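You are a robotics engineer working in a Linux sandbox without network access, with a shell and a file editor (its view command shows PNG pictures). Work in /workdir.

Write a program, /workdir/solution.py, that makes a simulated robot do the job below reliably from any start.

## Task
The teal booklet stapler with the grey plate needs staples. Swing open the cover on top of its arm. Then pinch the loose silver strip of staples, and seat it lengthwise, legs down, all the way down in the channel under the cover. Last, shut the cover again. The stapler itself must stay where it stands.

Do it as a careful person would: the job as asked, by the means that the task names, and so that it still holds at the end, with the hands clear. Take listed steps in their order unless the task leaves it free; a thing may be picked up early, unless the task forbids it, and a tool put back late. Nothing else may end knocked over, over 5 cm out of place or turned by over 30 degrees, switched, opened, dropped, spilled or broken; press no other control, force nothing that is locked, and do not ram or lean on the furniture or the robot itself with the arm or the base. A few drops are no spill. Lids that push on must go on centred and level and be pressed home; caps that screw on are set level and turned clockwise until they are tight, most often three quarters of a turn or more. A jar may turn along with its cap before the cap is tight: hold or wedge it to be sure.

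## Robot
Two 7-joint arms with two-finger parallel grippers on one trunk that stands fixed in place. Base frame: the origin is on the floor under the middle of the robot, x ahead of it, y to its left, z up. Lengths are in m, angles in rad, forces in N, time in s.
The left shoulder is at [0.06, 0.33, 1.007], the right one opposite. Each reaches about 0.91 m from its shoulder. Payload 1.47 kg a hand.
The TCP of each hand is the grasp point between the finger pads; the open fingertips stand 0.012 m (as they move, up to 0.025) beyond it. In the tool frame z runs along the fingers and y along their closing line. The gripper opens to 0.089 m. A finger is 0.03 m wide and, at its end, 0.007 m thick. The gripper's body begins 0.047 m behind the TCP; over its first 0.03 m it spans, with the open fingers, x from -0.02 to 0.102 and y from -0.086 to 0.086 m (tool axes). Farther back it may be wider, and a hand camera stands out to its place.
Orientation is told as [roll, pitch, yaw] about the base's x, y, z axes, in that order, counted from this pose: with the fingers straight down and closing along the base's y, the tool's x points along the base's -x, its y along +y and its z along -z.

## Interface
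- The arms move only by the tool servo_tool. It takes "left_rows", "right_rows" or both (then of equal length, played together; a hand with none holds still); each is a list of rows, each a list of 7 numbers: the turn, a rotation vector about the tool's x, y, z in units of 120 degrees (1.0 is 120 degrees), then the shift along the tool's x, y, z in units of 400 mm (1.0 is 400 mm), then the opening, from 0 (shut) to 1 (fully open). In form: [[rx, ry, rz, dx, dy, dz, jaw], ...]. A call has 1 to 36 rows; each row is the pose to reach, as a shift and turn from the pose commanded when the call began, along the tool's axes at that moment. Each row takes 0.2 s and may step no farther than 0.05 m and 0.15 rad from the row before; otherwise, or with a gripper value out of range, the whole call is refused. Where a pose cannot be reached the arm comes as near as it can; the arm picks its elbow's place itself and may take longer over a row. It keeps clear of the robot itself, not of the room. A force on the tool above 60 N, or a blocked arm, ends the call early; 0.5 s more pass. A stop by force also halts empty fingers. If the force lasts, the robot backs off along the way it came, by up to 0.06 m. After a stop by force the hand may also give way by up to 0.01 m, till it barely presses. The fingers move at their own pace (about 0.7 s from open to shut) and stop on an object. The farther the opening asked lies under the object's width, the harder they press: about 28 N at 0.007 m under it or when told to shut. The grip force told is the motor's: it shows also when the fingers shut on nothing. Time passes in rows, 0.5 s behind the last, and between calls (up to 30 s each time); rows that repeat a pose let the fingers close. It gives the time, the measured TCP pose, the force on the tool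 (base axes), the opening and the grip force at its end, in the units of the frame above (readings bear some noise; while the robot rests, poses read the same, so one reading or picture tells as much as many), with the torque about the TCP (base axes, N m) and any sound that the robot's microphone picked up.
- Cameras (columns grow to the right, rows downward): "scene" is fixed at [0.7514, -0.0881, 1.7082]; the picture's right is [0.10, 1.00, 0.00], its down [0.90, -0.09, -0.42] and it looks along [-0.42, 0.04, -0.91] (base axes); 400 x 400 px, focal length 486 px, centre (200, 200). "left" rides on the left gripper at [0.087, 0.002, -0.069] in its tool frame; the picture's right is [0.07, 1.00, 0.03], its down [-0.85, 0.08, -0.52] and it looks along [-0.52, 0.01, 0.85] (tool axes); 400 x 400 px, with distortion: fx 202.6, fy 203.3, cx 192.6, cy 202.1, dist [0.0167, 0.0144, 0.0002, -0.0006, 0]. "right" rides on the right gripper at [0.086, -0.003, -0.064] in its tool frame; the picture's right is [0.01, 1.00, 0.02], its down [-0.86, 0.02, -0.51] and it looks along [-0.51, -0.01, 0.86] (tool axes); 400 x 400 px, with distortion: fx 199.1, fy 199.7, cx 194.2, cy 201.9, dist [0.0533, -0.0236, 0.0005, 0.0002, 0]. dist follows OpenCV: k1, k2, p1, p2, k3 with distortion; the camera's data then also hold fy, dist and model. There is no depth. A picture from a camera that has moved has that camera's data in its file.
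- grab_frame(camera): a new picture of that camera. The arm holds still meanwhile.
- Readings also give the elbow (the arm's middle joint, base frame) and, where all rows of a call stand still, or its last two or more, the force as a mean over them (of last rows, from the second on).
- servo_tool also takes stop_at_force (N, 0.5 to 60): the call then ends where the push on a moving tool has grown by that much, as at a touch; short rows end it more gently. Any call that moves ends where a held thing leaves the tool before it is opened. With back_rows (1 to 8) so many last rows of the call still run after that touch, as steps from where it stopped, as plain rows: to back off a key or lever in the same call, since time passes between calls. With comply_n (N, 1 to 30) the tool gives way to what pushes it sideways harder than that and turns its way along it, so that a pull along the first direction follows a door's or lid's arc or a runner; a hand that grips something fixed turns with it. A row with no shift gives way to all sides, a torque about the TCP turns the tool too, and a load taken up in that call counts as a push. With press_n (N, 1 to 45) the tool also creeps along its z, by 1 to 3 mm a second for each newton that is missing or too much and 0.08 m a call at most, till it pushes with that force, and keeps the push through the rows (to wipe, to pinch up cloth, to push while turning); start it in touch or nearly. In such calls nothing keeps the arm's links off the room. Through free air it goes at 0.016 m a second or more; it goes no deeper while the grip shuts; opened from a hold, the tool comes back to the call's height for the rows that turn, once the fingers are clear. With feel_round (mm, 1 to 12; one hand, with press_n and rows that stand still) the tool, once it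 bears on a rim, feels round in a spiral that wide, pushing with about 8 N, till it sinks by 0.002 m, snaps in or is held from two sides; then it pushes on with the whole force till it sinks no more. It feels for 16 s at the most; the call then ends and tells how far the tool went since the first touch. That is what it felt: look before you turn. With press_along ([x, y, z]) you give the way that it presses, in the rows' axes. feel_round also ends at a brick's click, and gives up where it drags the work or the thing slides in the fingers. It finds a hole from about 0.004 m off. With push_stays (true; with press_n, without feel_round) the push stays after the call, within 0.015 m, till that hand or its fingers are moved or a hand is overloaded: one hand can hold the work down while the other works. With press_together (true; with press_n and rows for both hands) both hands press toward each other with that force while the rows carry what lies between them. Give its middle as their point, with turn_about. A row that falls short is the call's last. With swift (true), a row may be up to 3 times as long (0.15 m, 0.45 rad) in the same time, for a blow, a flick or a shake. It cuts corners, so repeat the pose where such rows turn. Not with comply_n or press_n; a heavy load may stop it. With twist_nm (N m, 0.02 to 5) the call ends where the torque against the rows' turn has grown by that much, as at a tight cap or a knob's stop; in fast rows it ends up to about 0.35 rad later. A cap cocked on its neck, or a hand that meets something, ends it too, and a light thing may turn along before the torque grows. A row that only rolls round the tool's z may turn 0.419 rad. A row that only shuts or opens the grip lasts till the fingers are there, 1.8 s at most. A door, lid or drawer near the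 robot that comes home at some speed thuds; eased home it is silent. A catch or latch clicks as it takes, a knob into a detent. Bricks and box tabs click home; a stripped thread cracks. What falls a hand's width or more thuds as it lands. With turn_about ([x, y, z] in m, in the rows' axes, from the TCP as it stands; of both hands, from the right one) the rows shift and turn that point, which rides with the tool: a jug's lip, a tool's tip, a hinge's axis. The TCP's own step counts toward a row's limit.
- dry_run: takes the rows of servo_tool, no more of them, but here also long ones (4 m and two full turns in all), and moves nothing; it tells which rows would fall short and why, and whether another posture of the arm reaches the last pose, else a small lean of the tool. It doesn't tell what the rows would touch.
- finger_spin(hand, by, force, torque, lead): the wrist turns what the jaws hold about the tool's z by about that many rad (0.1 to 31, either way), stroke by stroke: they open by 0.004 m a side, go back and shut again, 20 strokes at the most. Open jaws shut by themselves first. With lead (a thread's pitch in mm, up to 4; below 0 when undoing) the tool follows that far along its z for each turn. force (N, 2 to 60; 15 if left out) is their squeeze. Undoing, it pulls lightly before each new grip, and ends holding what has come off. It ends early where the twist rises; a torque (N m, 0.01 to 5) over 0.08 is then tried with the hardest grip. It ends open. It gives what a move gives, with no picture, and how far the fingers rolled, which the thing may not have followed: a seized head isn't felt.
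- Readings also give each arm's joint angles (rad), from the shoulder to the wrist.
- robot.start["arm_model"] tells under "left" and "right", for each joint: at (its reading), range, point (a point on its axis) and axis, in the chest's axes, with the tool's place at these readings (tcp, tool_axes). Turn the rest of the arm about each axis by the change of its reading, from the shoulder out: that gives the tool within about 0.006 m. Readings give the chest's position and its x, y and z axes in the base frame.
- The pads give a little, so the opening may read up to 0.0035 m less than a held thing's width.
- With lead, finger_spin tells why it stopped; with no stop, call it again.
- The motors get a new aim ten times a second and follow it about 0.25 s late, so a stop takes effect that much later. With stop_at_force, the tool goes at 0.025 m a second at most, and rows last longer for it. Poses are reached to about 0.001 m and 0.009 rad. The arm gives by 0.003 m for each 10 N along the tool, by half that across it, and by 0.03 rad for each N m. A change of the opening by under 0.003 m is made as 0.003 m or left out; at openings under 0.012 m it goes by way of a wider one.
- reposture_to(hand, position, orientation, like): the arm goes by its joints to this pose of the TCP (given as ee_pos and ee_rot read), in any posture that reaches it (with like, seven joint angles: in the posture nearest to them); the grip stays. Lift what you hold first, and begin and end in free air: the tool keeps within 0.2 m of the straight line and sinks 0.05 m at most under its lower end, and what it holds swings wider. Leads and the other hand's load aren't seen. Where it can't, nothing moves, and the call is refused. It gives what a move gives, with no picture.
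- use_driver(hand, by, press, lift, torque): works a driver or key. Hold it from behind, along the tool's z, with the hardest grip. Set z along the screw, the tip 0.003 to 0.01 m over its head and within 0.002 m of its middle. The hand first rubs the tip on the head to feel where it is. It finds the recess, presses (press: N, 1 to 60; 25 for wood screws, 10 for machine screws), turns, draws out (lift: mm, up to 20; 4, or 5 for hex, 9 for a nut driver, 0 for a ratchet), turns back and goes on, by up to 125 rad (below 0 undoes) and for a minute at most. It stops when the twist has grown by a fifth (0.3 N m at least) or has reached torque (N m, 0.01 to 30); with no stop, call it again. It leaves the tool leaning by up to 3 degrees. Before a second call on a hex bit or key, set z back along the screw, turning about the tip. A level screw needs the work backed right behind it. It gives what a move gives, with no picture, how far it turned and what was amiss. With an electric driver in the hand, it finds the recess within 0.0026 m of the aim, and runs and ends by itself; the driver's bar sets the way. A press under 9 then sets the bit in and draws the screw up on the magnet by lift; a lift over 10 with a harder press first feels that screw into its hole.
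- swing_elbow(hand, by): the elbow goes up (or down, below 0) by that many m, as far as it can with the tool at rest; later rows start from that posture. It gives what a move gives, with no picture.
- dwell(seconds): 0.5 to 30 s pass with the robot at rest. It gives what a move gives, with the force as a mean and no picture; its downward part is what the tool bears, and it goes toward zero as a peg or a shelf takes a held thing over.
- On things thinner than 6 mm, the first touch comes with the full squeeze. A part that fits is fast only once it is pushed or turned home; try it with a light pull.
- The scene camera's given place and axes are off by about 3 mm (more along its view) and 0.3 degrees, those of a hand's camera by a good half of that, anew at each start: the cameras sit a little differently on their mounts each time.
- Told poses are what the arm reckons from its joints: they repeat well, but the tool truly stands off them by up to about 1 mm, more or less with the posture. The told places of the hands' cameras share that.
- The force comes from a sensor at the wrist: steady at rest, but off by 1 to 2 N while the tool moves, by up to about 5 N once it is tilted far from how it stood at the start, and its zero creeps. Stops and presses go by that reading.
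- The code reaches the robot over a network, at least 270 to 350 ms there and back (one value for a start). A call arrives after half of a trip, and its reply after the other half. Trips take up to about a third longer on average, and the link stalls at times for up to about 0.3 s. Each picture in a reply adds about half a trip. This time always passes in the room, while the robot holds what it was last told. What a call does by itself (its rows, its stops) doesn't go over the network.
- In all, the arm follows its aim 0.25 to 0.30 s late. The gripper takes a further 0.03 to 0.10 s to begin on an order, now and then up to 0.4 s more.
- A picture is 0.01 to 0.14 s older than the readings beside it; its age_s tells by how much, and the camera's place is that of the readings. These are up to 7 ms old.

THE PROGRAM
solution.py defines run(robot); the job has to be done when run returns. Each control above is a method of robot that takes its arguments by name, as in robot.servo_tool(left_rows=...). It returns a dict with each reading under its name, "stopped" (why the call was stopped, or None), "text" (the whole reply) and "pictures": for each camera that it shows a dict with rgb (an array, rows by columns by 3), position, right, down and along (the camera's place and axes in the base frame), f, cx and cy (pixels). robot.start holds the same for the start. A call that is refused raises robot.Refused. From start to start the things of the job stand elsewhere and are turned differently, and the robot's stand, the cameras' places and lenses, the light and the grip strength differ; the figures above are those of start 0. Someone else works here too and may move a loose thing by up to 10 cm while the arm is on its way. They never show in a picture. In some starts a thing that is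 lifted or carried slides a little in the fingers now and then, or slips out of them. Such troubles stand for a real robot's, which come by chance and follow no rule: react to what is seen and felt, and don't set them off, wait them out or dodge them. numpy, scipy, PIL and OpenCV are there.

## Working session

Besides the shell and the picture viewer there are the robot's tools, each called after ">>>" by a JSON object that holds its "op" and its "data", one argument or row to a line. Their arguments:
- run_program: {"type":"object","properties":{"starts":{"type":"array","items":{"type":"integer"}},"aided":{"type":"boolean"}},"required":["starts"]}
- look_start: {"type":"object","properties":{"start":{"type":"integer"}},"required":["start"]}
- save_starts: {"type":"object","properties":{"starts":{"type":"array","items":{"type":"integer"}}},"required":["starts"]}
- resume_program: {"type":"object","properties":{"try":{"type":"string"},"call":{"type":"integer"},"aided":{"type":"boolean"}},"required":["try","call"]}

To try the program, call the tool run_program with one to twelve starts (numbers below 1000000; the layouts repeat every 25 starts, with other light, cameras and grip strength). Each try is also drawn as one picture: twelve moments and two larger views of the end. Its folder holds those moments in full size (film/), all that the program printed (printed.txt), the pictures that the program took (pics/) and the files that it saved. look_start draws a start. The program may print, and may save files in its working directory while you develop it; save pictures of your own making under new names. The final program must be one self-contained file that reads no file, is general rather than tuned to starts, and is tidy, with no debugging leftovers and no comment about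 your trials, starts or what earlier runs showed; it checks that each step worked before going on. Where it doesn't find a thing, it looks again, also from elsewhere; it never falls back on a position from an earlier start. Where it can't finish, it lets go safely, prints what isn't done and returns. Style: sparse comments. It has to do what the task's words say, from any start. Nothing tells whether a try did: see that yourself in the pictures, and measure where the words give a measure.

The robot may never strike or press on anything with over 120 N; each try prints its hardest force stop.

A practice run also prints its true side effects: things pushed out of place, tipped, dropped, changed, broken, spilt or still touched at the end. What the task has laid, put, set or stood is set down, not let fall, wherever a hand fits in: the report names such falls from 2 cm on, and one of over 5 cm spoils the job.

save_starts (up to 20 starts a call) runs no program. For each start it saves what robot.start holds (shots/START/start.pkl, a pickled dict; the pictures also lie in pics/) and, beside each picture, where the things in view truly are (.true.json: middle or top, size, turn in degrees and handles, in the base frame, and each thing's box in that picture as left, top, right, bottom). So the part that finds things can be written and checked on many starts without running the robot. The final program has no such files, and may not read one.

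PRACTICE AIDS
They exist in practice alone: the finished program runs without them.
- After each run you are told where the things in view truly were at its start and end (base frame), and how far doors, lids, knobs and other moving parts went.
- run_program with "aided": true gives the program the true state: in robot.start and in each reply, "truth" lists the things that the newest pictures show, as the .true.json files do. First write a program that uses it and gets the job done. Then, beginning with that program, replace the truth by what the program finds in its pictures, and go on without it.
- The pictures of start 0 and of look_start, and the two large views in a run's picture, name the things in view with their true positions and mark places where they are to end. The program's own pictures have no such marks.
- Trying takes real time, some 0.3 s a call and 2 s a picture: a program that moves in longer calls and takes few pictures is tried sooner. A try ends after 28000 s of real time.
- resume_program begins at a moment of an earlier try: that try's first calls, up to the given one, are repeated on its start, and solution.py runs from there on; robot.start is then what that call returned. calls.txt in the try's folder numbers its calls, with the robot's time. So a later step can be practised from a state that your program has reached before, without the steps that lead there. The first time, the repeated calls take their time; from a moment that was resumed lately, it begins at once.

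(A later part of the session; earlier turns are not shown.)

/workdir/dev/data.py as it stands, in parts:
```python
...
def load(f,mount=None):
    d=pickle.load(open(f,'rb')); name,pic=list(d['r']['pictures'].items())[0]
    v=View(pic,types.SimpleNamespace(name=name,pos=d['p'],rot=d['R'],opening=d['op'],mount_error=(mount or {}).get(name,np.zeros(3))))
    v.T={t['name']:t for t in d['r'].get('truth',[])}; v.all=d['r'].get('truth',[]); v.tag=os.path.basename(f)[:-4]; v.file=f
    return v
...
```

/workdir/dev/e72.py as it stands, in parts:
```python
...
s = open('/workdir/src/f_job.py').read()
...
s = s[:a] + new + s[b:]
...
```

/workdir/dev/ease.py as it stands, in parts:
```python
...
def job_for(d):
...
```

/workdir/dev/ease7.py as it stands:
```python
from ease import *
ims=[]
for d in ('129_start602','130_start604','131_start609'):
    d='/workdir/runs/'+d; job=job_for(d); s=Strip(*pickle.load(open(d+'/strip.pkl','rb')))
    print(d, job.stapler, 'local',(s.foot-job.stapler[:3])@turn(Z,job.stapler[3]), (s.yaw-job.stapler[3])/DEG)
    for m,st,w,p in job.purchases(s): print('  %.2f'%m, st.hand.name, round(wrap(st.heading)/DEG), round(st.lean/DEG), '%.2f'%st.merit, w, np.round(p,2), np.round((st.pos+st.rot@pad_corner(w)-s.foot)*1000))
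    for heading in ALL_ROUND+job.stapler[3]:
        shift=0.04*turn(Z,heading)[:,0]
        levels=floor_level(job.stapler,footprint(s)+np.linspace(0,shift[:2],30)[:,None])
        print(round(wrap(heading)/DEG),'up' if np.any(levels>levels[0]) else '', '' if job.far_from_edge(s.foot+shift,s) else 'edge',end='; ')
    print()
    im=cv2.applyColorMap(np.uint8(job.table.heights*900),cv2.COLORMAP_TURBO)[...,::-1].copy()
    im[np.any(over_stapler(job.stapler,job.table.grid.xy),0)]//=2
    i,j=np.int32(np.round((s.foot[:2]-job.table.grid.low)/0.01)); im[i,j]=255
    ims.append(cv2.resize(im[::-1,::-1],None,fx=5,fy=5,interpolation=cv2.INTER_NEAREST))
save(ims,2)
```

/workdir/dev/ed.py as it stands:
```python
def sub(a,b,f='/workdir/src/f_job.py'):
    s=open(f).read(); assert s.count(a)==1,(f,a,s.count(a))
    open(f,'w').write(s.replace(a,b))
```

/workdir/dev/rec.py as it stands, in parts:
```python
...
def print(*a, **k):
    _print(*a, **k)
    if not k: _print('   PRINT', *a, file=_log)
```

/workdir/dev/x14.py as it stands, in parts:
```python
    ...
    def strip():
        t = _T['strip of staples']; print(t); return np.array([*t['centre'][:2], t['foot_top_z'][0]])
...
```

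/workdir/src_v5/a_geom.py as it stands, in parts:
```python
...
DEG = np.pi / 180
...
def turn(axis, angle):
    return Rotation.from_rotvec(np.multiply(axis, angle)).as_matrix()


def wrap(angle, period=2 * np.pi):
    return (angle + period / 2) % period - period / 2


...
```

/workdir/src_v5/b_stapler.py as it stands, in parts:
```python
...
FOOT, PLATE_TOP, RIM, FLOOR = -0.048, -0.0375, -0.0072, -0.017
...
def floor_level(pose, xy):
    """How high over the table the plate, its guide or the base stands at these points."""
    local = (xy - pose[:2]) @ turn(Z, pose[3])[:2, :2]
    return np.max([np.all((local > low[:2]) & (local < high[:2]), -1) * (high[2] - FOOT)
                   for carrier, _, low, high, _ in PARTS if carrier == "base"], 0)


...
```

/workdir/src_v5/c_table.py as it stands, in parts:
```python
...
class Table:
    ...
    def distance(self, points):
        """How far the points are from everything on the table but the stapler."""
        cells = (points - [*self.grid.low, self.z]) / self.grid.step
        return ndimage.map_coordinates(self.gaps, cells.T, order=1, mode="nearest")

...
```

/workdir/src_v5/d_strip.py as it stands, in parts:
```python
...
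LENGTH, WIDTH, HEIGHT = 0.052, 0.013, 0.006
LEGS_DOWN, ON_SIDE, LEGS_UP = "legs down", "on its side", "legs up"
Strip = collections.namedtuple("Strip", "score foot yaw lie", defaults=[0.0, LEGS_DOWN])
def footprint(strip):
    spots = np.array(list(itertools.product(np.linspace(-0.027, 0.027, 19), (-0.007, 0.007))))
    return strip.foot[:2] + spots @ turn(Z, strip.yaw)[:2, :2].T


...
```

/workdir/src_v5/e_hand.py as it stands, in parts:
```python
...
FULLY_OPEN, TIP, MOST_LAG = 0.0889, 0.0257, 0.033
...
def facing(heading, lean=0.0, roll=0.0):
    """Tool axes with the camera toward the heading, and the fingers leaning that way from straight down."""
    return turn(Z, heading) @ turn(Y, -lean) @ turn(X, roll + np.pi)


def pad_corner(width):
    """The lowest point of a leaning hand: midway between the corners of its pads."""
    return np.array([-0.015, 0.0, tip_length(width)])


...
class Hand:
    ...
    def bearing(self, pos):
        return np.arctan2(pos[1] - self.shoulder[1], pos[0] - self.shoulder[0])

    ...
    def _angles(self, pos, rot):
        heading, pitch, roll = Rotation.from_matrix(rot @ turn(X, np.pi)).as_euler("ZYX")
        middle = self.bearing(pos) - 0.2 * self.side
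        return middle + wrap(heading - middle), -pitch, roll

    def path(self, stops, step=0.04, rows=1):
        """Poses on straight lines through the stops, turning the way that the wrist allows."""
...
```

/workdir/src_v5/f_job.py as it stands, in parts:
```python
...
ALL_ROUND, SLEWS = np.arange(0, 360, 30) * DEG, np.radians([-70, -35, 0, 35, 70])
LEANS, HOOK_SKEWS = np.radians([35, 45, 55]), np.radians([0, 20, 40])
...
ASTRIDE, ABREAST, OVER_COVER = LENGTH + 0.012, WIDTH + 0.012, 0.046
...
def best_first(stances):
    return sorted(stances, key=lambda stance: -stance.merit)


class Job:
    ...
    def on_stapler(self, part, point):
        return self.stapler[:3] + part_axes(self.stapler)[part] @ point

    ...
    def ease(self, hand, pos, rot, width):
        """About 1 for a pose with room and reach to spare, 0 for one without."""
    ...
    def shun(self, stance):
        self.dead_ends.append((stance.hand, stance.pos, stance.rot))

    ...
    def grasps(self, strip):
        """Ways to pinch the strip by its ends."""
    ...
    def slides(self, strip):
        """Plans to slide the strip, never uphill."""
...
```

```bash
cd /workdir && cat dev/rec.py dev/res2.py dev/x21.py dev/x27.py dev/data.py; cd dev && python ease7.py
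```

```text
# ================= dev only
import pickle, sys, time, traceback
np.set_printoptions(suppress=True, precision=4, linewidth=200)
_T = {}
_log = None
def L(*a): print(*a, file=_log); _log.flush()
def _true_pose():
    T = _T
    if 'stapler cover' not in T: return None
    c = T['stapler cover']; piv = np.array(c['pivot']); a = np.radians(c['now'])
    if 'yaw0' not in T:
        pts = [np.array(T[k][f]).reshape(-1)[:2] - piv[:2] for k, f in (('stapler arm', 'handles'), ('booklet stapler', 'centre'), ('stapler magazine', 'top')) if k in T]
        if a < 0.6: pts.append(np.array(c['handles'][0][:2]) - piv[:2])
        if not pts: return None
        d = sum(p * np.linalg.norm(p) for p in pts)
    return np.array([*piv, np.arctan2(d[1], d[0]), a])
class Rec:
    def __init__(s, robot): s.r = robot; s.start = robot.start; s.Refused = robot.Refused; s.n = 0; s.t = 0
    def __getattr__(s, k):
        def call(**kw):
            r = getattr(s.r, k)(**kw); s.n += 1
            new = {t['name']: t for t in r.get('truth', [])}; _T.update(new)
            who = '/'.join(f.name for f in traceback.extract_stack() if f.name in Job.__dict__ or f.name in ('touch', 'push', 'grip', 'settle', 'relax', 'unwind'))
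            s.t = r.get('time', s.t); line = '%d t%.1f %s' % (s.n, s.t, who)
            for h in ('left', 'right'):
                if h + '_rows' in kw and k == 'servo_tool':
                    line += ' %s%d p%s f%s op%.4f' % (h[0], len(kw[h + '_rows']), np.round(np.array(r[h + '_ee_pos']) * 1000, 1), np.array(r[h + '_wrist_force']), r[h + '_opening'])
                    line += ' q' + ','.join('%.0f' % a for a in np.degrees(r[h + '_joint angles']))
            if k != 'servo_tool': line += ' ' + k
            if 'hand' in kw: line += ' q' + ','.join('%.0f' % a for a in np.degrees(r[kw['hand'] + '_joint angles']))
            tp = _true_pose()
            if tp is not None:
                if 'stapler cover' in new: line += ' cov%.0f' % _T['stapler cover']['now']
                if 'stapler arm' in new and _T['stapler arm']['now']: line += ' arm%.0f' % _T['stapler arm']['now']
                if 'strip of staples' in new:
                    t = _T['strip of staples']; q = (t['centre'] - tp[:3]) @ part_axes(tp)['arm'] * 1000
                    line += ' strip%s yaw%.0f tilt%.0f' % (('@%s' % np.int32(np.round(q))) if abs(q[1]) < 20 and q[0] < 170 else np.int32(np.array(t['centre']) * 1000), t['yaw'], t['tilt'])
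            line += ''.join(' ## ' + l[:200] for l in r['text'].split('\n') if (k == 'servo_tool' or 'short' in l) and not l.startswith(('time', 'left_', 'right_', 'chest', 'left joints', 'right joints')))
            L(line); s.last = r
            return r
        return call
_look = Hand.look
def look(self):
    v = _look(self)
    pickle.dump(dict(r=self.robot.last, p=self.pos, R=self.rot, op=self.opening, mount=self.mount_error), open('v%03d.pkl' % self.robot.n, 'wb'))
    return v
Hand.look = look
_fit = fit_stapler
def fit_stapler(views, guess, *a, **k):
    p, ag = _fit(views, guess, *a, **k); tp = _true_pose(); K = [1e3, 1e3, 1e3, 57.3, 57.3]
    L('   fit', np.round(p * K, 1), 'd', np.round((p - guess) * K, 1), 'ag %.2f' % ag, '' if tp is None else 'err %s' % np.round((p - tp) * K, 1))
    return p, ag
_near = strip_from_near
def strip_from_near(*a):
    s = _near(*a); L('   near r%.2f' % a[4], '%.2f' % s.score, np.round(s.foot * 1000, 1), round(s.yaw / DEG), *s[3:]); return s
_afar = strips_from_afar
def strips_from_afar(*a):
    S = _afar(*a); L('   afar', [('%.2f' % s.score, np.round(s.foot * 1000).tolist(), round(s.yaw / DEG)) for s in S])
    pickle.dump(dict(table={k: v for k, v in a[1].__dict__.items() if k != 'grid'}, stapler=a[2]), open('table.pkl', 'wb')); return S
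_run = run
def run(robot):
    global _log
    _log = open('log.txt', 'w')
    _run(Rec(robot))
_hollow = groove
def groove(*a):
    h = _hollow(*a); L('   groove %.3f' % h, a[2]); return h
_lift = Job.lift_strip
def lift_strip(self, g):
    L('   grasp', g.hand.name, 'merit %.2f' % g.merit, 'heading', round(wrap(g.heading) / DEG), 'lean', round(g.lean / DEG), 'chan %.2f' % self.channel_ease(g.hand, g.lean)); _lift(self, g)
Job.lift_strip = lift_strip
_of = Job.over_floor
def over_floor(self, h):
    z = _of(self, h); L('   over_floor %.1f' % (1000 * z)); return z
Job.over_floor = over_floor
_feel = Job.feel_cover
def feel_cover(self, h):
    z = _feel(self, h); L('   proud %.1f' % (1000 * z)); return z
Job.feel_cover = feel_cover
_travel = Job.travel
def _tr(self, h, p, r):
    _travel(self, h, p, r)
    L('   arrived', h.name, 'slew %.0f' % (h.slew() / DEG), 'room %.0f' % (1000 * self.room(h, h.pos, h.rot, h.width, [h.slew()])), 'off', np.round(1000 * (h.pos - h.aim), 1))
Job.travel = _tr
_print = print
def print(*a, **k):
    _print(*a, **k)
    if not k: _print('   PRINT', *a, file=_log)


def setup(robot, lw=None, rw=None):
    global _log
    _log = open('log.txt', 'w')
    robot = Rec(robot); job = Job(robot)
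    for h, w in zip(job.hands, (lw, rw)):
        h.width = w if w is not None else 0.008 if 0.012 < h.opening < 0.014 else 0.0 if h.opening < 0.002 else h.opening
    job.low, job.high = sorted(job.hands, key=lambda h: h.pos[2])
    job.low.look(); robot.grab_frame(camera='scene'); job.stapler = _true_pose(); job.stapler[2] -= 0.001
    job.table = type('T', (), dict(z=job.stapler[2] + FOOT, distance=staticmethod(lambda p: np.ones(len(p)))))
    return robot, job
def sx():
    if 'strip of staples' not in _T: return 29
    t = _T['strip of staples']; tp = _true_pose()
    return 'IN' if t['centre'][2] < 0 else int(round(((t['centre'] - tp[:3]) @ part_axes(tp)['arm'])[0] * 1000))
def watch(robot, tag, n=5):
    out = [sx()]
    for k in range(n):
        robot.dry_run(left_rows=[[0, 0, 0, 0, 0, 0, 0.5]]); out.append(sx())
    print(tag, 'cov%.0f' % _T['stapler cover']['now'], 'tilt%d' % _T['strip of staples']['tilt'], *(out if len(set(out)) > 1 else out[:1]), end=' | ')
def away(job):
    for h in sorted(job.hands, key=lambda h: -h.pos[2]):
        h.relax(); h.move(h.aim + [0, 0, 0.08]); h.move(np.array([0.3, 0.6 * h.side, 1.25]), facing(h.side * 90 * DEG, 10 * DEG))
def s3():
    t = _T['strip of staples']; tp = _true_pose(); q = np.round((t['centre'] - tp[:3]) @ part_axes(tp)['arm'] * 1000)
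    return '%d/%d/%d,%d' % (*q, round(wrap(t['yaw'] * DEG - tp[3], np.pi) / DEG))
def play(H, steps, **opt):
    rows = H.rows([s[:2] for s in steps])
    for r, s in zip(rows, steps): r[6] = s[2] / FULLY_OPEN
    reply = H.robot.servo_tool(**{H.name + '_rows': rows}, **opt); H.read(reply); H.aim, H.aim_rot, H.width = steps[-1]
    if reply['stopped']: print('STOP', reply['stopped']); H.aim, H.aim_rot = H.pos, H.rot
# emulated slip over the stapler, then views with truth, then normal recovery
_lay = Job.lay_in
_done = []
def lay_in(self, g):
    h = g.hand
    if not _done:
        _done.append(1)
        rng = np.random.default_rng(int(abs(self.stapler[0]) * 1e7))
        x, y, dyaw = rng.uniform(0.07, 0.2), h.side * rng.uniform(0.035, 0.09), rng.uniform(-0.2, 0.7) * h.side
        pos, rot = self.channel_pose(h, g.lean, 0.026)
        rot = turn(Z, dyaw) @ rot
        self.travel(h, self.on_stapler('base', (x, y, 0.03)) - rot @ pad_corner(LENGTH), rot)
        h.grip(ASTRIDE); h.grip(LENGTH - 0.005); print('drop at %.0f %.0f %.0f' % (1000 * x, 1000 * y, dyaw / DEG))
    _lay(self, g)
Job.lay_in = lay_in
def run(robot):
    global _log
    _log = open('log.txt', 'w')
    job = Job(Rec(robot)); job.find_things(); s = job.sight_strip()
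    pickle.dump(tuple(s), open('strip.pkl', 'wb')); print(s, len(job.grasps(s)), len(list(job.purchases(s))), len(list(job.slides(s))))
import pickle,glob,os,sys,time,types
import numpy as np
np.set_printoptions(suppress=True,precision=4,linewidth=200)
for f in sorted(glob.glob('/workdir/src/[a-d]_*.py')): exec(compile(open(f).read(),f,'exec'))
def load(f,mount=None):
    d=pickle.load(open(f,'rb')); name,pic=list(d['r']['pictures'].items())[0]
    v=View(pic,types.SimpleNamespace(name=name,pos=d['p'],rot=d['R'],opening=d['op'],mount_error=(mount or {}).get(name,np.zeros(3))))
    v.T={t['name']:t for t in d['r'].get('truth',[])}; v.all=d['r'].get('truth',[]); v.tag=os.path.basename(f)[:-4]; v.file=f
    return v
def true_pose(T):
    c=T['stapler cover']; piv=np.array(c['pivot']); a=np.radians(c['now'])
    pts=[np.array(T[k][f]).reshape(-1)[:2]-piv[:2] for k,f in (('stapler arm','handles'),('booklet stapler','centre'),('stapler magazine','top'),('stapler arm','centre')) if k in T]
    if a<0.6: pts.append(np.array(c['handles'][0][:2])-piv[:2])
    if not pts: return None
    d=sum(p*np.linalg.norm(p) for p in pts)
    return np.array([*piv,np.arctan2(d[1],d[0]),a])
def save(ims,cols,f='/workdir/dev/m.png'):
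    ims=[np.dstack([i]*3) if i.ndim==2 else i for i in ims]
    h=max(i.shape[0] for i in ims);w=max(i.shape[1] for i in ims)
    o=np.zeros((h*((len(ims)+cols-1)//cols),w*cols,3),np.uint8)
    for k,i in enumerate(ims): o[k//cols*h:k//cols*h+i.shape[0],k%cols*w:k%cols*w+i.shape[1]]=np.clip(i,0,255)
    cv2.imwrite(f,o[...,::-1])
/workdir/runs/129_start602 [ 0.5082 -0.0479  0.8437  0.1469  1.7477] local [ 0.0757  0.0566 -0.048 ] 101.1698699085302
  1.70 left -70 35 1.01 0.0 [0.94 0.34 0.  ] [-16.  -6.   6.]
  1.70 left -70 45 1.01 0.0 [0.94 0.34 0.  ] [-16.  -6.   6.]
  1.70 left -70 35 1.01 0.0 [0.94 0.34 0.  ] [-16.  -6.   6.]
  1.70 left -70 45 1.01 0.0 [0.94 0.34 0.  ] [-16.  -6.   6.]
  1.45 left 20 17 0.50 0.0 [0.94 0.34 0.  ] [-10.  -4.   6.]
  1.45 right 20 17 0.50 0.0 [0.94 0.34 0.  ] [-10.  -4.   6.]
  1.45 left 20 17 0.50 0.0 [0.94 0.34 0.  ] [-10.  -4.   6.]
  1.45 right 20 17 0.50 0.0 [0.94 0.34 0.  ] [-10.  -4.   6.]
  1.06 right 20 17 0.53 0.0 [0.94 0.34 0.  ] [-16.  11.   6.]
  1.05 left 20 17 0.50 0.0 [0.94 0.34 0.  ] [-16.  11.   6.]
  0.87 left 20 17 0.73 0.0 [ 0.34 -0.94  0.  ] [-12.  35.   6.]
  0.78 right 20 17 0.57 0.0 [ 0.34 -0.94  0.  ] [-12.  35.   6.]
  0.87 left 20 17 0.73 0.0 [ 0.34 -0.94  0.  ] [-12.  35.   6.]
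  0.78 right 20 17 0.57 0.0 [ 0.34 -0.94  0.  ] [-12.  35.   6.]
8 up ; 38 up ; 68 up ; 98  ; 128  edge; 158  edge; -172  edge; -142 up edge; -112 up ; -82 up ; -52 up ; -22 up ; 
/workdir/runs/130_start604 [ 0.5038 -0.1189  0.8585 -0.0318  1.6815] local [ 0.0573  0.0281 -0.048 ] 178.20834226064116
  1.47 right -4 17 0.54 0.0 [-0.06 -1.    0.  ] [ 1. 17.  6.]
  1.47 left -4 17 0.53 0.0 [-0.06 -1.    0.  ] [ 1. 17.  6.]
  1.47 right -4 17 0.54 0.0 [-0.06 -1.    0.  ] [ 1. 17.  6.]
  1.47 left -4 17 0.53 0.0 [-0.06 -1.    0.  ] [ 1. 17.  6.]
  1.08 right 86 17 0.55 0.0 [-0.06 -1.    0.  ] [17. 10.  6.]
-2 up ; 28 up ; 58 up ; 88  ; 118  edge; 148  edge; 178 up edge; -152 up edge; -122 up edge; -92 up ; -62 up ; -32 up ; 
/workdir/runs/131_start609 [ 0.4995  0.0465  0.853  -0.1193  1.6789] local [ 0.0872  0.1492 -0.048 ] 127.57144821420268
  1.37 right 121 45 0.35 0.0 [0.86 0.51 0.  ] [-15.  -9.   6.]
  1.37 right 121 45 0.35 0.0 [0.86 0.51 0.  ] [-15.  -9.   6.]
-7  ; 23  ; 53  ; 83  ; 113  ; 143  ; 173  ; -157  ; -127  ; -97  ; -67  ; -37  ; 
```

View /workdir/dev/m.png

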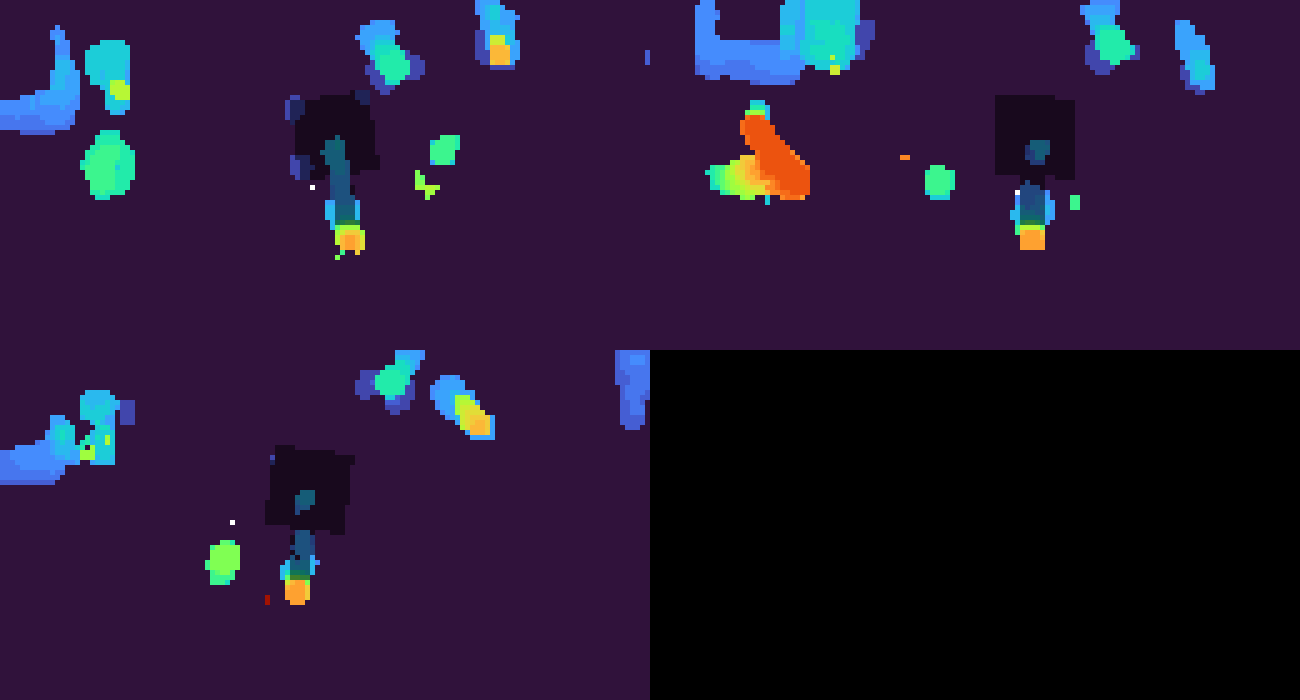

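```bash
cd /workdir && ls runs/128_start609 runs/128_start609/film runs/131_start609 | head -80; grep -n "slipped" -B12 runs/128_start609/log.txt | cut -c1-220 | head -40
```

```text
runs/128_start609:
calls.txt
film
film.png
pics
printed.txt
solution.py

runs/128_start609/film:
00_0s.png
01_25s.png
02_55s.png
03_81s.png
04_110s.png
05_141s.png
06_176s.png
07_224s.png
08_291s.png
09_364s.png
10_455s.png
11_533s.png

runs/131_start609:
calls.txt
film
film.png
log.txt
pics
printed.txt
solution.py
strip.pkl
table.pkl
v003.pkl
v004.pkl
v006.pkl
v007.pkl
v009.pkl
v010.pkl
v012.pkl
v013.pkl
v015.pkl
v016.pkl
v018.pkl
v019.pkl
v021.pkl
v022.pkl
v024.pkl
v025.pkl
v027.pkl
v028.pkl
v048.pklgrep: runs/128_start609/log.txt: No such file or directory
```

View /workdir/runs/131_start609/film.png

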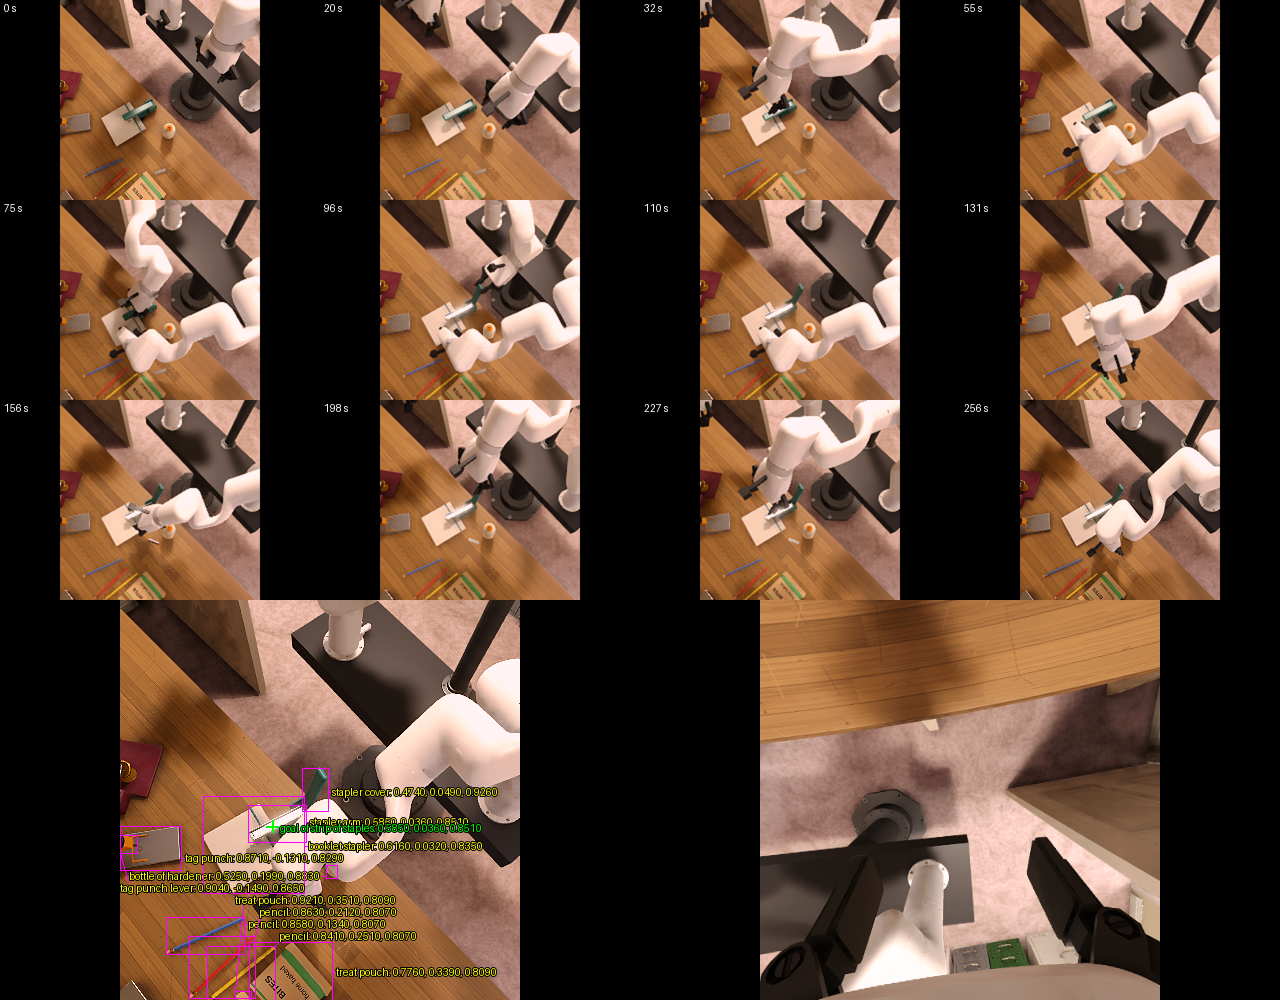

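```bash
cd /workdir/dev && cat > ease8.py <<'E'
from ease import *
for d in ('129_start602','130_start604','131_start609'):
    d='/workdir/runs/'+d; job=job_for(d); s=Strip(*pickle.load(open(d+'/strip.pkl','rb')))
    print(d, s)
    for hand in job.hands:
      for lean,roll in [(-17,0),(-3,0),(5,0),(17,0),(35,0),(45,0),(55,0),(5,20),(5,-20),(25,20),(25,-20)]:
        row=''
        for heading in np.arange(-120,121,15)*DEG:
            rot=facing(heading,lean*DEG,roll*DEG)
            dd=-rot[2]; c=np.array([0.015*np.sign(dd[0]),0.007*np.sign(np.round(dd[1],3)),TIP])
            pos=s.foot+0.006*Z-rot@c
            tw=abs(wrap(heading-hand.bearing(pos)))
            e=tw<112*DEG and job.ease(hand,pos,rot,0.0)
            row+=' %4.2f'%e if e else '    .'
        if row.strip(' .'): print(hand.name[0],'%3d %3d'%(lean,roll),row)
E
python ease8.py
```

```text
/workdir/runs/129_start602 Strip(score=np.float64(0.8786227107048035), foot=array([0.5747, 0.0192, 0.7957]), yaw=np.float64(1.9126420034781895), lie='legs down')
l -17   0     .    . 0.56    .    .    .    .    . 0.66 0.68 0.71 0.77 0.74 0.69    .    .    .
l  -3   0     .    .    . 0.65 0.70 0.65 0.51 0.67 0.76 0.76 0.73 0.72 0.71 0.64    .    .    .
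l   5   0  0.73 0.65 0.60 0.47    .    .    .    .    .    .    .    .    .    .    .    .    .
l  17   0  0.74 0.69 0.65 0.58    .    .    .    .    .    .    .    .    .    .    .    .    .
l  35   0  0.69 0.66 0.64 0.63 0.63 0.52 0.48 0.48    .    .    .    .    .    .    .    .    .
l  45   0  0.65 0.64 0.63 0.63 0.58 0.47 0.42 0.37    .    .    .    .    .    .    .    .    .
l  55   0  0.55 0.60 0.63 0.64 0.56 0.38 0.37 0.30    .    .    .    .    .    .    .    .    .
l   5  20     . 0.47    .    .    .    .    .    .    .    .    .    .    .    .    .    .    .
l   5 -20     .    . 0.48 0.62    .    .    .    .    .    .    .    .    .    .    .    .    .
l  25  20  0.49    .    .    .    .    .    .    .    .    .    .    .    .    .    .    .    .
l  25 -20  0.39 0.68 0.91 0.92 0.78 0.65 0.55 0.50 0.47 0.46 0.49    .    .    .    .    .    .
r -17   0     .    .    .    .    .    .    .    . 0.66 0.66 0.68 0.74 0.74 0.69 0.65 0.58    .
r  -3   0     .    .    . 0.65 0.70 0.65 0.51 0.67 0.76 0.76 0.73 0.72 0.71 0.64 0.58 0.47    .
r   5   0     .    .    . 0.47    .    .    .    .    .    .    .    .    .    . 0.46 0.65 0.70
r  17   0     .    .    . 0.58    .    .    .    .    .    .    .    .    .    . 0.56 0.64 0.68
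r  35   0     .    .    . 0.63 0.63 0.57 0.55 0.53    .    .    .    .    .    .    .    .    .
r  45   0     .    .    . 0.52 0.65 0.67 0.66 0.51    .    .    .    .    .    .    .    .    .
r  55   0     .    .    .    . 0.66 0.70 0.74 0.52    .    .    .    .    .    .    .    .    .
r   5  20     .    .    .    .    .    .    .    .    .    .    .    .    .    . 0.58 0.62 0.68
r   5 -20     .    .    . 0.44    .    .    .    .    .    .    .    .    .    .    .    .    .
r  25  20     .    .    .    .    .    .    .    .    .    .    .    .    .    .    .    . 0.31
r  25 -20     .    .    .    .    . 0.56 0.55 0.50 0.49 0.49 0.45    .    .    .    .    .    .
/workdir/runs/130_start604 Strip(score=np.float64(0.7829321622848511), foot=array([ 0.562 , -0.0926,  0.8105]), yaw=np.float64(3.0785114138088976), lie='legs down')
l  -3   0  0.55 0.60 0.52    .    .    .    .    .    .    .    .    .    .    .    .    .    .
l   5   0     .    .    .    .    .    .    .    .    .    .    .    . 0.54    .    .    .    .
l  35   0     .    . 0.26    .    .    .    .    .    .    .    .    .    .    .    .    .    .
r   5   0     .    .    .    .    .    .    .    .    .    .    .    . 0.54 0.60    .    .    .
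r   5  20     .    .    .    .    .    .    .    .    .    .    .    .    .    . 0.47 0.53    .
/workdir/runs/131_start609 Strip(score=np.float64(0.8772206902503967), foot=array([0.6038, 0.1843, 0.805 ]), yaw=np.float64(2.107259318816448), lie='legs down')
l -17   0     .    .    .    .    . 0.54 0.67 0.65 0.65 0.65 0.56    .    .    .    .    .    .
l  35   0  0.66 0.57    .    .    .    .    .    .    .    .    .    .    .    . 0.30    .    .
l  45   0  0.60 0.73 0.49    .    .    .    .    .    .    .    .    .    .    .    .    .    .
l  55   0  0.52 0.68 0.59    .    .    .    .    .    .    .    .    .    .    .    .    .    .
l   5  20     .    .    .    .    .    .    .    . 0.28 0.37 0.43 0.53 0.65 0.69 0.66    .    .
l   5 -20  0.63 0.66 0.68 0.69 0.68 0.66 0.63 0.58    .    .    .    .    .    .    .    .    .
l  25  20     .    .    .    .    .    .    .    .    .    .    .    . 0.34 0.34 0.42    .    .
l  25 -20  0.80 0.79 0.70 0.57    .    .    .    .    .    .    .    .    .    .    .    .    .
r  35   0     .    .    .    .    .    .    .    .    .    .    .    .    .    . 0.56 0.63    .
r  45   0     .    .    .    .    .    .    .    .    .    .    .    .    .    . 0.58 0.75    .
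r   5  20     .    .    .    .    .    .    .    . 0.49 0.51    .    .    .    .    .    .    .
r  25  20     .    .    .    .    .    .    .    .    .    .    .    . 0.54    .    .    .    .
```

```bash
cd /workdir/dev && python - <<'E'
from ed import sub
sub('''# Where fingers can act on the strip: along it, across it, their heading, their opening, and how surely it follows.
PURCHASES = [(0.0, 0.0, 0.0, ABREAST, 2.0), (0.016, 0.0, 0.0, ABREAST, 1.7), (0.0, 0.017, 0.0, 0.0, 1.2),
             (0.0, 0.011, 90 * DEG, 0.0, 1.2), (0.016, 0.011, 90 * DEG, 0.0, 0.8), (0.037, 0.0, 90 * DEG, 0.0, 0.5),
             (0.0, 0.0, 90 * DEG, 0.0, 0.1), (0.016, 0.0, 90 * DEG, 0.0, 0.0)]
''','''ALONG, ACROSS = ALL_ROUND[::6], ALL_ROUND[3::6]
TILTS = np.radians([(-17, 0), (17, 0), (35, 0), (45, 0), (55, 0)])
ANY_TILT = np.radians(list(itertools.product((-17, -4, 4, 25, 45), (0, -20, 20))))
# Where fingers can act on the strip: along it, across it; their headings, tilts and opening; how surely it follows.
PURCHASES = [(0.0, 0.0, ALONG, TILTS, ABREAST, 2.0), (0.016, 0.0, ALONG, TILTS, ABREAST, 1.7),
             (0.0, 0.017, ALONG, TILTS, 0.0, 1.2), (0.0, 0.011, ACROSS, TILTS, 0.0, 1.2),
             (0.016, 0.011, ACROSS, TILTS, 0.0, 0.8), (0.037, 0.0, ACROSS, TILTS, 0.0, 0.5),
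             (0.0, 0.0, ALL_ROUND, ANY_TILT, 0.0, 0.2), (0.016, 0.0, ALL_ROUND, ANY_TILT, 0.0, 0.0)]
''')
sub('''    def stances(self, point, headings, leans, width, hands=None):
        """Ways to bring the corners of the pads to a point."""
        found = []
        for hand, heading, lean in itertools.product(hands or self.hands, headings, leans):
            rot = facing(heading, lean)
            pos = point - rot @ pad_corner(width)
''','''    def stances(self, point, headings, leans, width, hands=None, roll=0.0, offset=0.0):
        """Ways to bring the corners of the pads, or a spot offset from them, to a point."""
        found = []
        for hand, heading, lean in itertools.product(hands or self.hands, headings, leans):
            rot = facing(heading, lean, roll)
            pos = point - rot @ (pad_corner(width) + offset)
''')
sub('''        for (x, y, heading, width, merit), end, side in itertools.product(PURCHASES, (1, -1), (1, -1)):
            push = axes @ (-end * (x > LENGTH / 2), -side * (y > 0), 0)
            spot, headings = strip.foot + axes @ (end * x, side * y, 0.006), strip.yaw + heading + ALL_ROUND[::6]
            for stance in self.stances(spot, headings, [0.3, *LEANS], width)[:2]:
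                yield merit + 0.5 * stance.merit, stance, width, push
''','''        for x, y, headings, tilts, width, merit in PURCHASES:
            for spot in itertools.product({x, -x}, {y, -y}, [HEIGHT]):
                point, stances = strip.foot + axes @ spot, []
                for lean, roll in tilts:
                    lowest = 0.03 * (lean < 0), 0.007 * np.sign(roll), 0
                    stances += self.stances(point, strip.yaw + headings, [lean], width, roll=roll, offset=lowest)
                push = -axes @ (np.sign(spot) * (x > LENGTH / 2, 1, 0))
                yield from ((merit + 0.5 * stance.merit, stance, width, push) for stance in best_first(stances)[:3])
''')
E
cat > ease9.py <<'E'
from ease import *
def loc(job,s): return '%s/%d'%(np.int32(1000*(s.foot-job.stapler[:3])@turn(Z,job.stapler[3]))[:2], wrap(s.yaw-job.stapler[3],np.pi)/DEG)
def sim(job,s,verbose=True):
    job.dead_ends=[]; out=loc(job,s); t=time.time()
    for k in range(8):
        if job.grasps(s): return k,out+' OK %.0fs'%(time.time()-t)
        P=list(job.slides(s))
        if not P: return -1,out+' STUCK'
        m,st,w,g=max(P,key=lambda p:p[0])
        _,_,roll=st.hand._angles(st.pos,st.rot)
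        out+=' (%s%d/%d/%d w%d) -> %s'%(st.hand.name[0],wrap(st.heading)/DEG,round(st.lean/DEG),round(roll/DEG),1000*w,loc(job,g)); job.shun(st); s=g
    return -2,out+' LOOP'
if __name__=='__main__':
  for d in ('129_start602','130_start604','131_start609'):
    d='/workdir/runs/'+d; job=job_for(d); s=Strip(*pickle.load(open(d+'/strip.pkl','rb')))
    print(sim(job,s)[1])
E
python ease9.py
```

```text
[75 56]/-78 (l-10/-4/-20 w0) -> [75 96]/-78 (l-70/45/0 w25) -> [75 56]/-78 (l-70/35/0 w25) -> [75 96]/-78 (l-70/55/0 w25) -> [75 56]/-78 (l-70/17/0 w25) -> [75 96]/-78 (r109/17/0 w25) -> [75 56]/-78 (l-70/55/0 w25) -> [75 96]/-78 (r109/-17/0 w25) -> [75 56]/-78 LOOP
[57 28]/-1 (l-93/-4/0 w0) -> [ 57 108]/-1 (r26/4/20 w0) -> [161 168]/-1 OK 1s
[ 87 149]/-52 (l-59/-17/0 w25) -> [147 253]/-52 OK 1s
```

```bash
cd /workdir/dev && python - <<'E'
import glob,json,numpy as np
for f in sorted(glob.glob('/workdir/shots/*/pics/*scene*.true.json'))[:2]:
    print(f); 
    for t in json.load(open(f)): print('  ',str(t)[:250])
E
cat > ease10.py <<'E'
from ease9 import *
part=int(sys.argv[1]); N=int(sys.argv[2])
last={}
for f in sorted(glob.glob('/workdir/runs/*/table.pkl'),key=lambda f:int(f.split('/')[3].split('_')[0])): last[int(f.split('_start')[1].split('/')[0].split('_')[0])]=os.path.dirname(f)
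res=[]
for k,d in sorted(last.items())[part::2]:
    try: job=job_for(d)
    except Exception as e: continue
    job.stapler[4]=97*DEG; rng=np.random.default_rng(k); side=np.sign((job.leads[0].foot-job.stapler[:3])[1]); n=0
    while n<N:
        x,y=rng.uniform(0.03,0.22),side*(0.028+abs(rng.normal(0,0.08)))
        s=Strip(1.0,job.on_stapler('base',(x,y,FOOT)),job.stapler[3]+rng.normal(0,0.8),[LEGS_DOWN,LEGS_DOWN,LEGS_UP,ON_SIDE][rng.integers(4)])
        lv=floor_level(job.stapler,footprint(s))
        if np.ptp(lv) or lv.max()>0.012 or job.table.distance(np.c_[footprint(s),np.full(38,job.table.z+0.005)]).min()<0.005: continue
        s=s._replace(foot=s.foot+lv.max()*Z); n+=1
        r,o=sim(job,s); res.append(r)
        if r<0 or r>3: print(k,s.lie,o[:230],o[-6:],flush=True)
print(collections.Counter(res))
E
(OMP_NUM_THREADS=1 timeout 560 python ease10.py 0 8 > o0.txt & OMP_NUM_THREADS=1 timeout 560 python ease10.py 1 8 > o1.txt; wait); cat o0.txt o1.txt
```

```text
/workdir/shots/0/pics/000_scene.true.json
   time_s
   things
/workdir/shots/1/pics/000_scene.true.json
   time_s
   things
2 legs up [58 54]/-36 STUCK  STUCK
10 legs up [56 62]/-45 (r-51/55/0 w25) -> [ 56 142]/-45 (l-51/-17/0 w25) -> [ 96 142]/-45 (r-51/-17/0 w25) -> [ 56 142]/-45 (r128/35/0 w25) -> [ 96 142]/-45 (r128/17/0 w25) -> [ 56 142]/-45 (r-51/55/0 w25) -> [ 56 182]/-45 (l-51/55/0 w25) ->  OK 7s
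304 legs down [36 94]/-73 (r104/17/0 w25) -> [56 59]/-73 (l-105/4/0 w0) -> [56 99]/-73 (r104/35/0 w25) -> [160 159]/-73 (r104/45/0 w25) -> [194 139]/-73 OK 3s  OK 3s
307 legs down [188 232]/23 STUCK  STUCK
307 legs down [58 70]/3 STUCK  STUCK
312 legs up [ 57 -66]/-7 STUCK  STUCK
315 legs up [218 138]/61 (l60/17/0 w25) -> [184 118]/61 (l60/17/0 w25) -> [224 118]/61 (l-119/-17/0 w25) -> [189 138]/61 (r60/17/0 w25) -> [155 118]/61 (r60/17/0 w25) -> [195 118]/61 (r60/17/0 w25) -> [235 118]/61 (r60/35/0 w25) -> [304  78]/ 1 LOOP
409 on its side [66 91]/-57 (l25/-17/0 w0) -> [46 56]/-57 (l-94/-4/-20 w0) -> [66 91]/-57 (l-124/25/-20 w0) -> [ 66 211]/-57 (l-64/55/0 w25) -> [ 66 331]/-57 OK 2s  OK 2s
504 legs down [32 61]/72 (r-19/55/0 w0) -> [72 61]/72 (r10/-4/0 w0) -> [52 96]/72 (r40/-4/20 w0) -> [ 87 116]/72 (r-19/-17/20 w0) -> [156 156]/72 (r70/35/0 w25) -> [225 196]/72 OK 3s  OK 3s
511 legs up [47 44]/7 STUCK  STUCK
521 on its side [58 34]/-4 STUCK  STUCK
604 legs down [52 59]/-43 STUCK  STUCK
604 on its side [ 61 124]/-47 (r131/45/0 w25) -> [101 124]/-47 (r-48/-17/0 w25) -> [136 144]/-47 (r-48/-17/0 w25) -> [156 109]/-47 (r41/17/0 w0) -> [196 179]/-47 OK 3s  OK 3s
Counter({0: 143, 1: 90, -1: 7, 2: 5, 3: 5, 4: 3, 7: 1, -2: 1, 5: 1})
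7 on its side [59 36]/5 (r-81/45/20 w0) -> [59 76]/5 (l-81/35/0 w0) -> [59 36]/5 (r128/4/20 w0) -> [59 76]/5 (r8/-17/0 w0) -> [59 36]/5 (r-51/45/0 w0) -> [59 76]/5 (l8/-17/0 w0) -> [59 36]/5 (r68/4/0 w0) -> [59 76]/5 (l-81/17/0 w0) -> [59 36]/5 5 LOOP
15 legs up [215  52]/45 (r44/17/0 w25) -> [295  52]/45 (r44/35/0 w25) -> [335  52]/45 (r44/35/0 w25) -> [315  86]/45 (r44/35/0 w25) -> [246 126]/45 (l44/17/0 w25) -> [246 246]/45 OK 7s  OK 7s
21 on its side [51 45]/38 STUCK  STUCK
303 legs down [58 33]/-4 (l-61/45/-20 w0) -> [58 73]/-4 (l-91/35/0 w0) -> [58 33]/-4 (r118/4/20 w0) -> [58 73]/-4 (l-91/45/0 w0) -> [58 33]/-4 (l-91/45/-20 w0) -> [58 73]/-4 (l-91/55/0 w0) -> [58 33]/-4 (r58/4/0 w0) -> [58 73]/-4 (l-1/-17/0 w0) 4 LOOP
311 legs down [58 62]/1 STUCK  STUCK
318 legs down [50 73]/51 (l43/17/0 w25) -> [ 70 108]/51 (l43/17/0 w25) -> [50 73]/51 (r-16/-17/0 w0) -> [85 93]/51 (r133/17/0 w0) -> [ 50 113]/51 (r13/-4/20 w0) -> [ 90 113]/51 OK 3s  OK 3s
408 legs up [186 102]/32 (r47/17/0 w25) -> [206 137]/32 (l47/17/0 w25) -> [206 177]/32 (l47/17/0 w25) -> [226 142]/32 (l47/35/0 w25) -> [206 177]/32 (l47/35/0 w25) -> [186 211]/32 (l47/35/0 w25) -> [221 231]/32 (l47/45/0 w25) -> [186 211]/32  2 LOOP
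416 legs up [53 41]/-27 STUCK  STUCK
507 legs up [ 44 113]/-18 (l-15/17/0 w25) -> [ 64 148]/-18 (l-15/17/0 w25) -> [ 99 168]/-18 (r-15/55/0 w25) -> [ 79 202]/-18 (r-15/45/0 w25) -> [ 99 168]/-18 (r-15/45/0 w25) -> [ 79 133]/-18 (l-15/17/0 w25) -> [ 99 168]/-18 (r-15/35/0 w25) -> 8 LOOP
518 on its side [125 133]/-43 (r-51/-17/0 w25) -> [ 90 113]/-43 (r128/35/0 w25) -> [ 50 113]/-43 (r128/35/0 w25) -> [ 90 113]/-43 (r-51/-17/0 w25) -> [125 133]/-43 (r38/17/0 w0) -> [194 173]/-43 OK 3s  OK 3s
Counter({0: 166, 1: 74, -2: 4, 2: 4, 5: 3, -1: 3, 3: 2})
```

```bash
cd /workdir/dev && python - <<'E'
from ed import sub
sub("self.stapler[:3] + 0.04 * X, strip.foot","self.stapler[:3] + 0.012 * X, strip.foot")
sub("ALL_ROUND + self.stapler[3], (0.04, 0.08, 0.12)","ALL_ROUND + self.stapler[3], (0.025, 0.045, 0.065, 0.09, 0.12)")
E
python ease9.py
(OMP_NUM_THREADS=1 timeout 560 python ease10.py 0 8 > o0.txt & OMP_NUM_THREADS=1 timeout 560 python ease10.py 1 8 > o1.txt; wait); cat o0.txt o1.txt
```

```text
[75 56]/-78 (l-10/-4/-20 w0) -> [ 75 176]/-78 OK 1s
[57 28]/-1 (l-93/-4/0 w0) -> [18 50]/-1 OK 0s
[ 87 149]/-52 (l-59/-17/0 w25) -> [147 253]/-52 OK 1s
4 on its side [63 98]/-30 (l-31/-17/0 w25) -> [38 98]/-30 (r-31/55/0 w25) -> [ 26 120]/-30 (r-31/45/0 w25) -> [26 95]/-30 (r-31/-17/0 w25) -> [51 95]/-30 (l-31/-17/0 w25) -> [26 95]/-30 (l-31/17/0 w25) -> [38 73]/-30 (r-31/35/0 w25) -> [26 95]/ 0 LOOP
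304 legs up [56 60]/5 (r3/-17/0 w25) -> [35 73]/5 (r3/-17/0 w25) -> [22 94]/5 (l3/55/0 w25) -> [ 35 116]/5 (l3/55/0 w25) -> [ 56 104]/5 (r3/55/0 w25) -> [ 35 116]/5 (l3/45/0 w25) -> [22 94]/5 (r3/55/0 w25) -> [ 35 116]/5 (r3/45/0 w25) -> [22  5 LOOP
307 legs down [188 232]/23 STUCK  STUCK
312 legs up [ 57 -66]/-7 (l62/35/0 w0) -> [ 57 -41]/-7 (l62/55/0 w0) -> [ 57 -66]/-7 (l62/45/0 w0) -> [ 57 -41]/-7 (l62/45/0 w0) -> [ 57 -66]/-7 (r62/35/0 w0) -> [ 57 -41]/-7 (l62/35/0 w0) -> [ 57 -66]/-7 (l62/55/0 w0) -> [ 57 -41]/-7 (r62/55 7 LOOP
315 legs up [218 138]/61 (l60/17/0 w25) -> [193 138]/61 (r60/17/0 w25) -> [206 117]/61 (l60/17/0 w25) -> [193 138]/61 (l-119/-17/0 w25) -> [215 126]/61 (l60/-17/0 w25) -> [193 138]/61 (l60/17/0 w25) -> [181 117]/61 (r60/17/0 w25) -> [206 117] 1 LOOP
409 on its side [66 91]/-57 (r115/35/0 w0) -> [53 69]/-57 (l25/-17/0 w0) -> [28 69]/-57 (l25/-17/0 w0) -> [50 82]/-57 (l-94/4/-20 w0) -> [25 82]/-57 (r25/4/20 w0) -> [47 94]/-57 (l25/-17/20 w0) -> [25 82]/-57 (l55/-4/20 w0) -> [47 94]/-57 (l-4/-1 7 LOOP
504 legs up [64 89]/10 (r8/-17/0 w25) -> [39 89]/10 (r8/-17/0 w25) -> [52 68]/10 (l8/-17/0 w25) -> [30 80]/10 (l8/17/0 w25) -> [52 68]/10 (r8/17/0 w25) -> [30 80]/10 (l8/-17/0 w25) -> [52 93]/10 (r8/17/0 w25) -> [30 80]/10 (r8/-17/0 w25) -> [ 0 LOOP
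511 legs up [47 44]/7 STUCK  STUCK
604 legs down [52 59]/-43 (r-45/35/0 w25) -> [31 72]/-43 (r-45/35/0 w25) -> [31 97]/-43 (r134/17/0 w25) -> [52 84]/-43 (l-45/17/0 w25) -> [27 84]/-43 (r-45/17/0 w25) -> [49 72]/-43 (r134/-17/0 w25) -> [27 84]/-43 (l-45/35/0 w25) -> [49 72]/-43  3 LOOP
604 on its side [ 61 124]/-47 (r131/45/0 w25) -> [ 36 124]/-47 (r131/35/0 w25) -> [ 23 102]/-47 (l-48/-17/0 w25) -> [ 45 115]/-47 (r-48/-17/0 w25) -> [ 23 102]/-47 (r131/17/0 w25) -> [36 81]/-47 (l-48/17/0 w25) -> [ 23 102]/-47 (r-48/17/0 w25) -> 7 LOOP
Counter({0: 143, 1: 98, -2: 8, 2: 5, -1: 2})
518 legs up [115 127]/-39 (r-47/-17/0 w25) -> [137 114]/-39 (r-47/-17/0 w25) -> [124 136]/-39 (r-47/-17/0 w25) -> [102 123]/-39 (r132/35/0 w25) -> [46 91]/-39 (r132/35/0 w25) -> [ 25 103]/-39 (r132/35/0 w25) -> [46 91]/-39 (r132/17/0 w25) ->  9 LOOP
Counter({0: 166, 1: 84, 3: 3, 2: 2, -2: 1})
```

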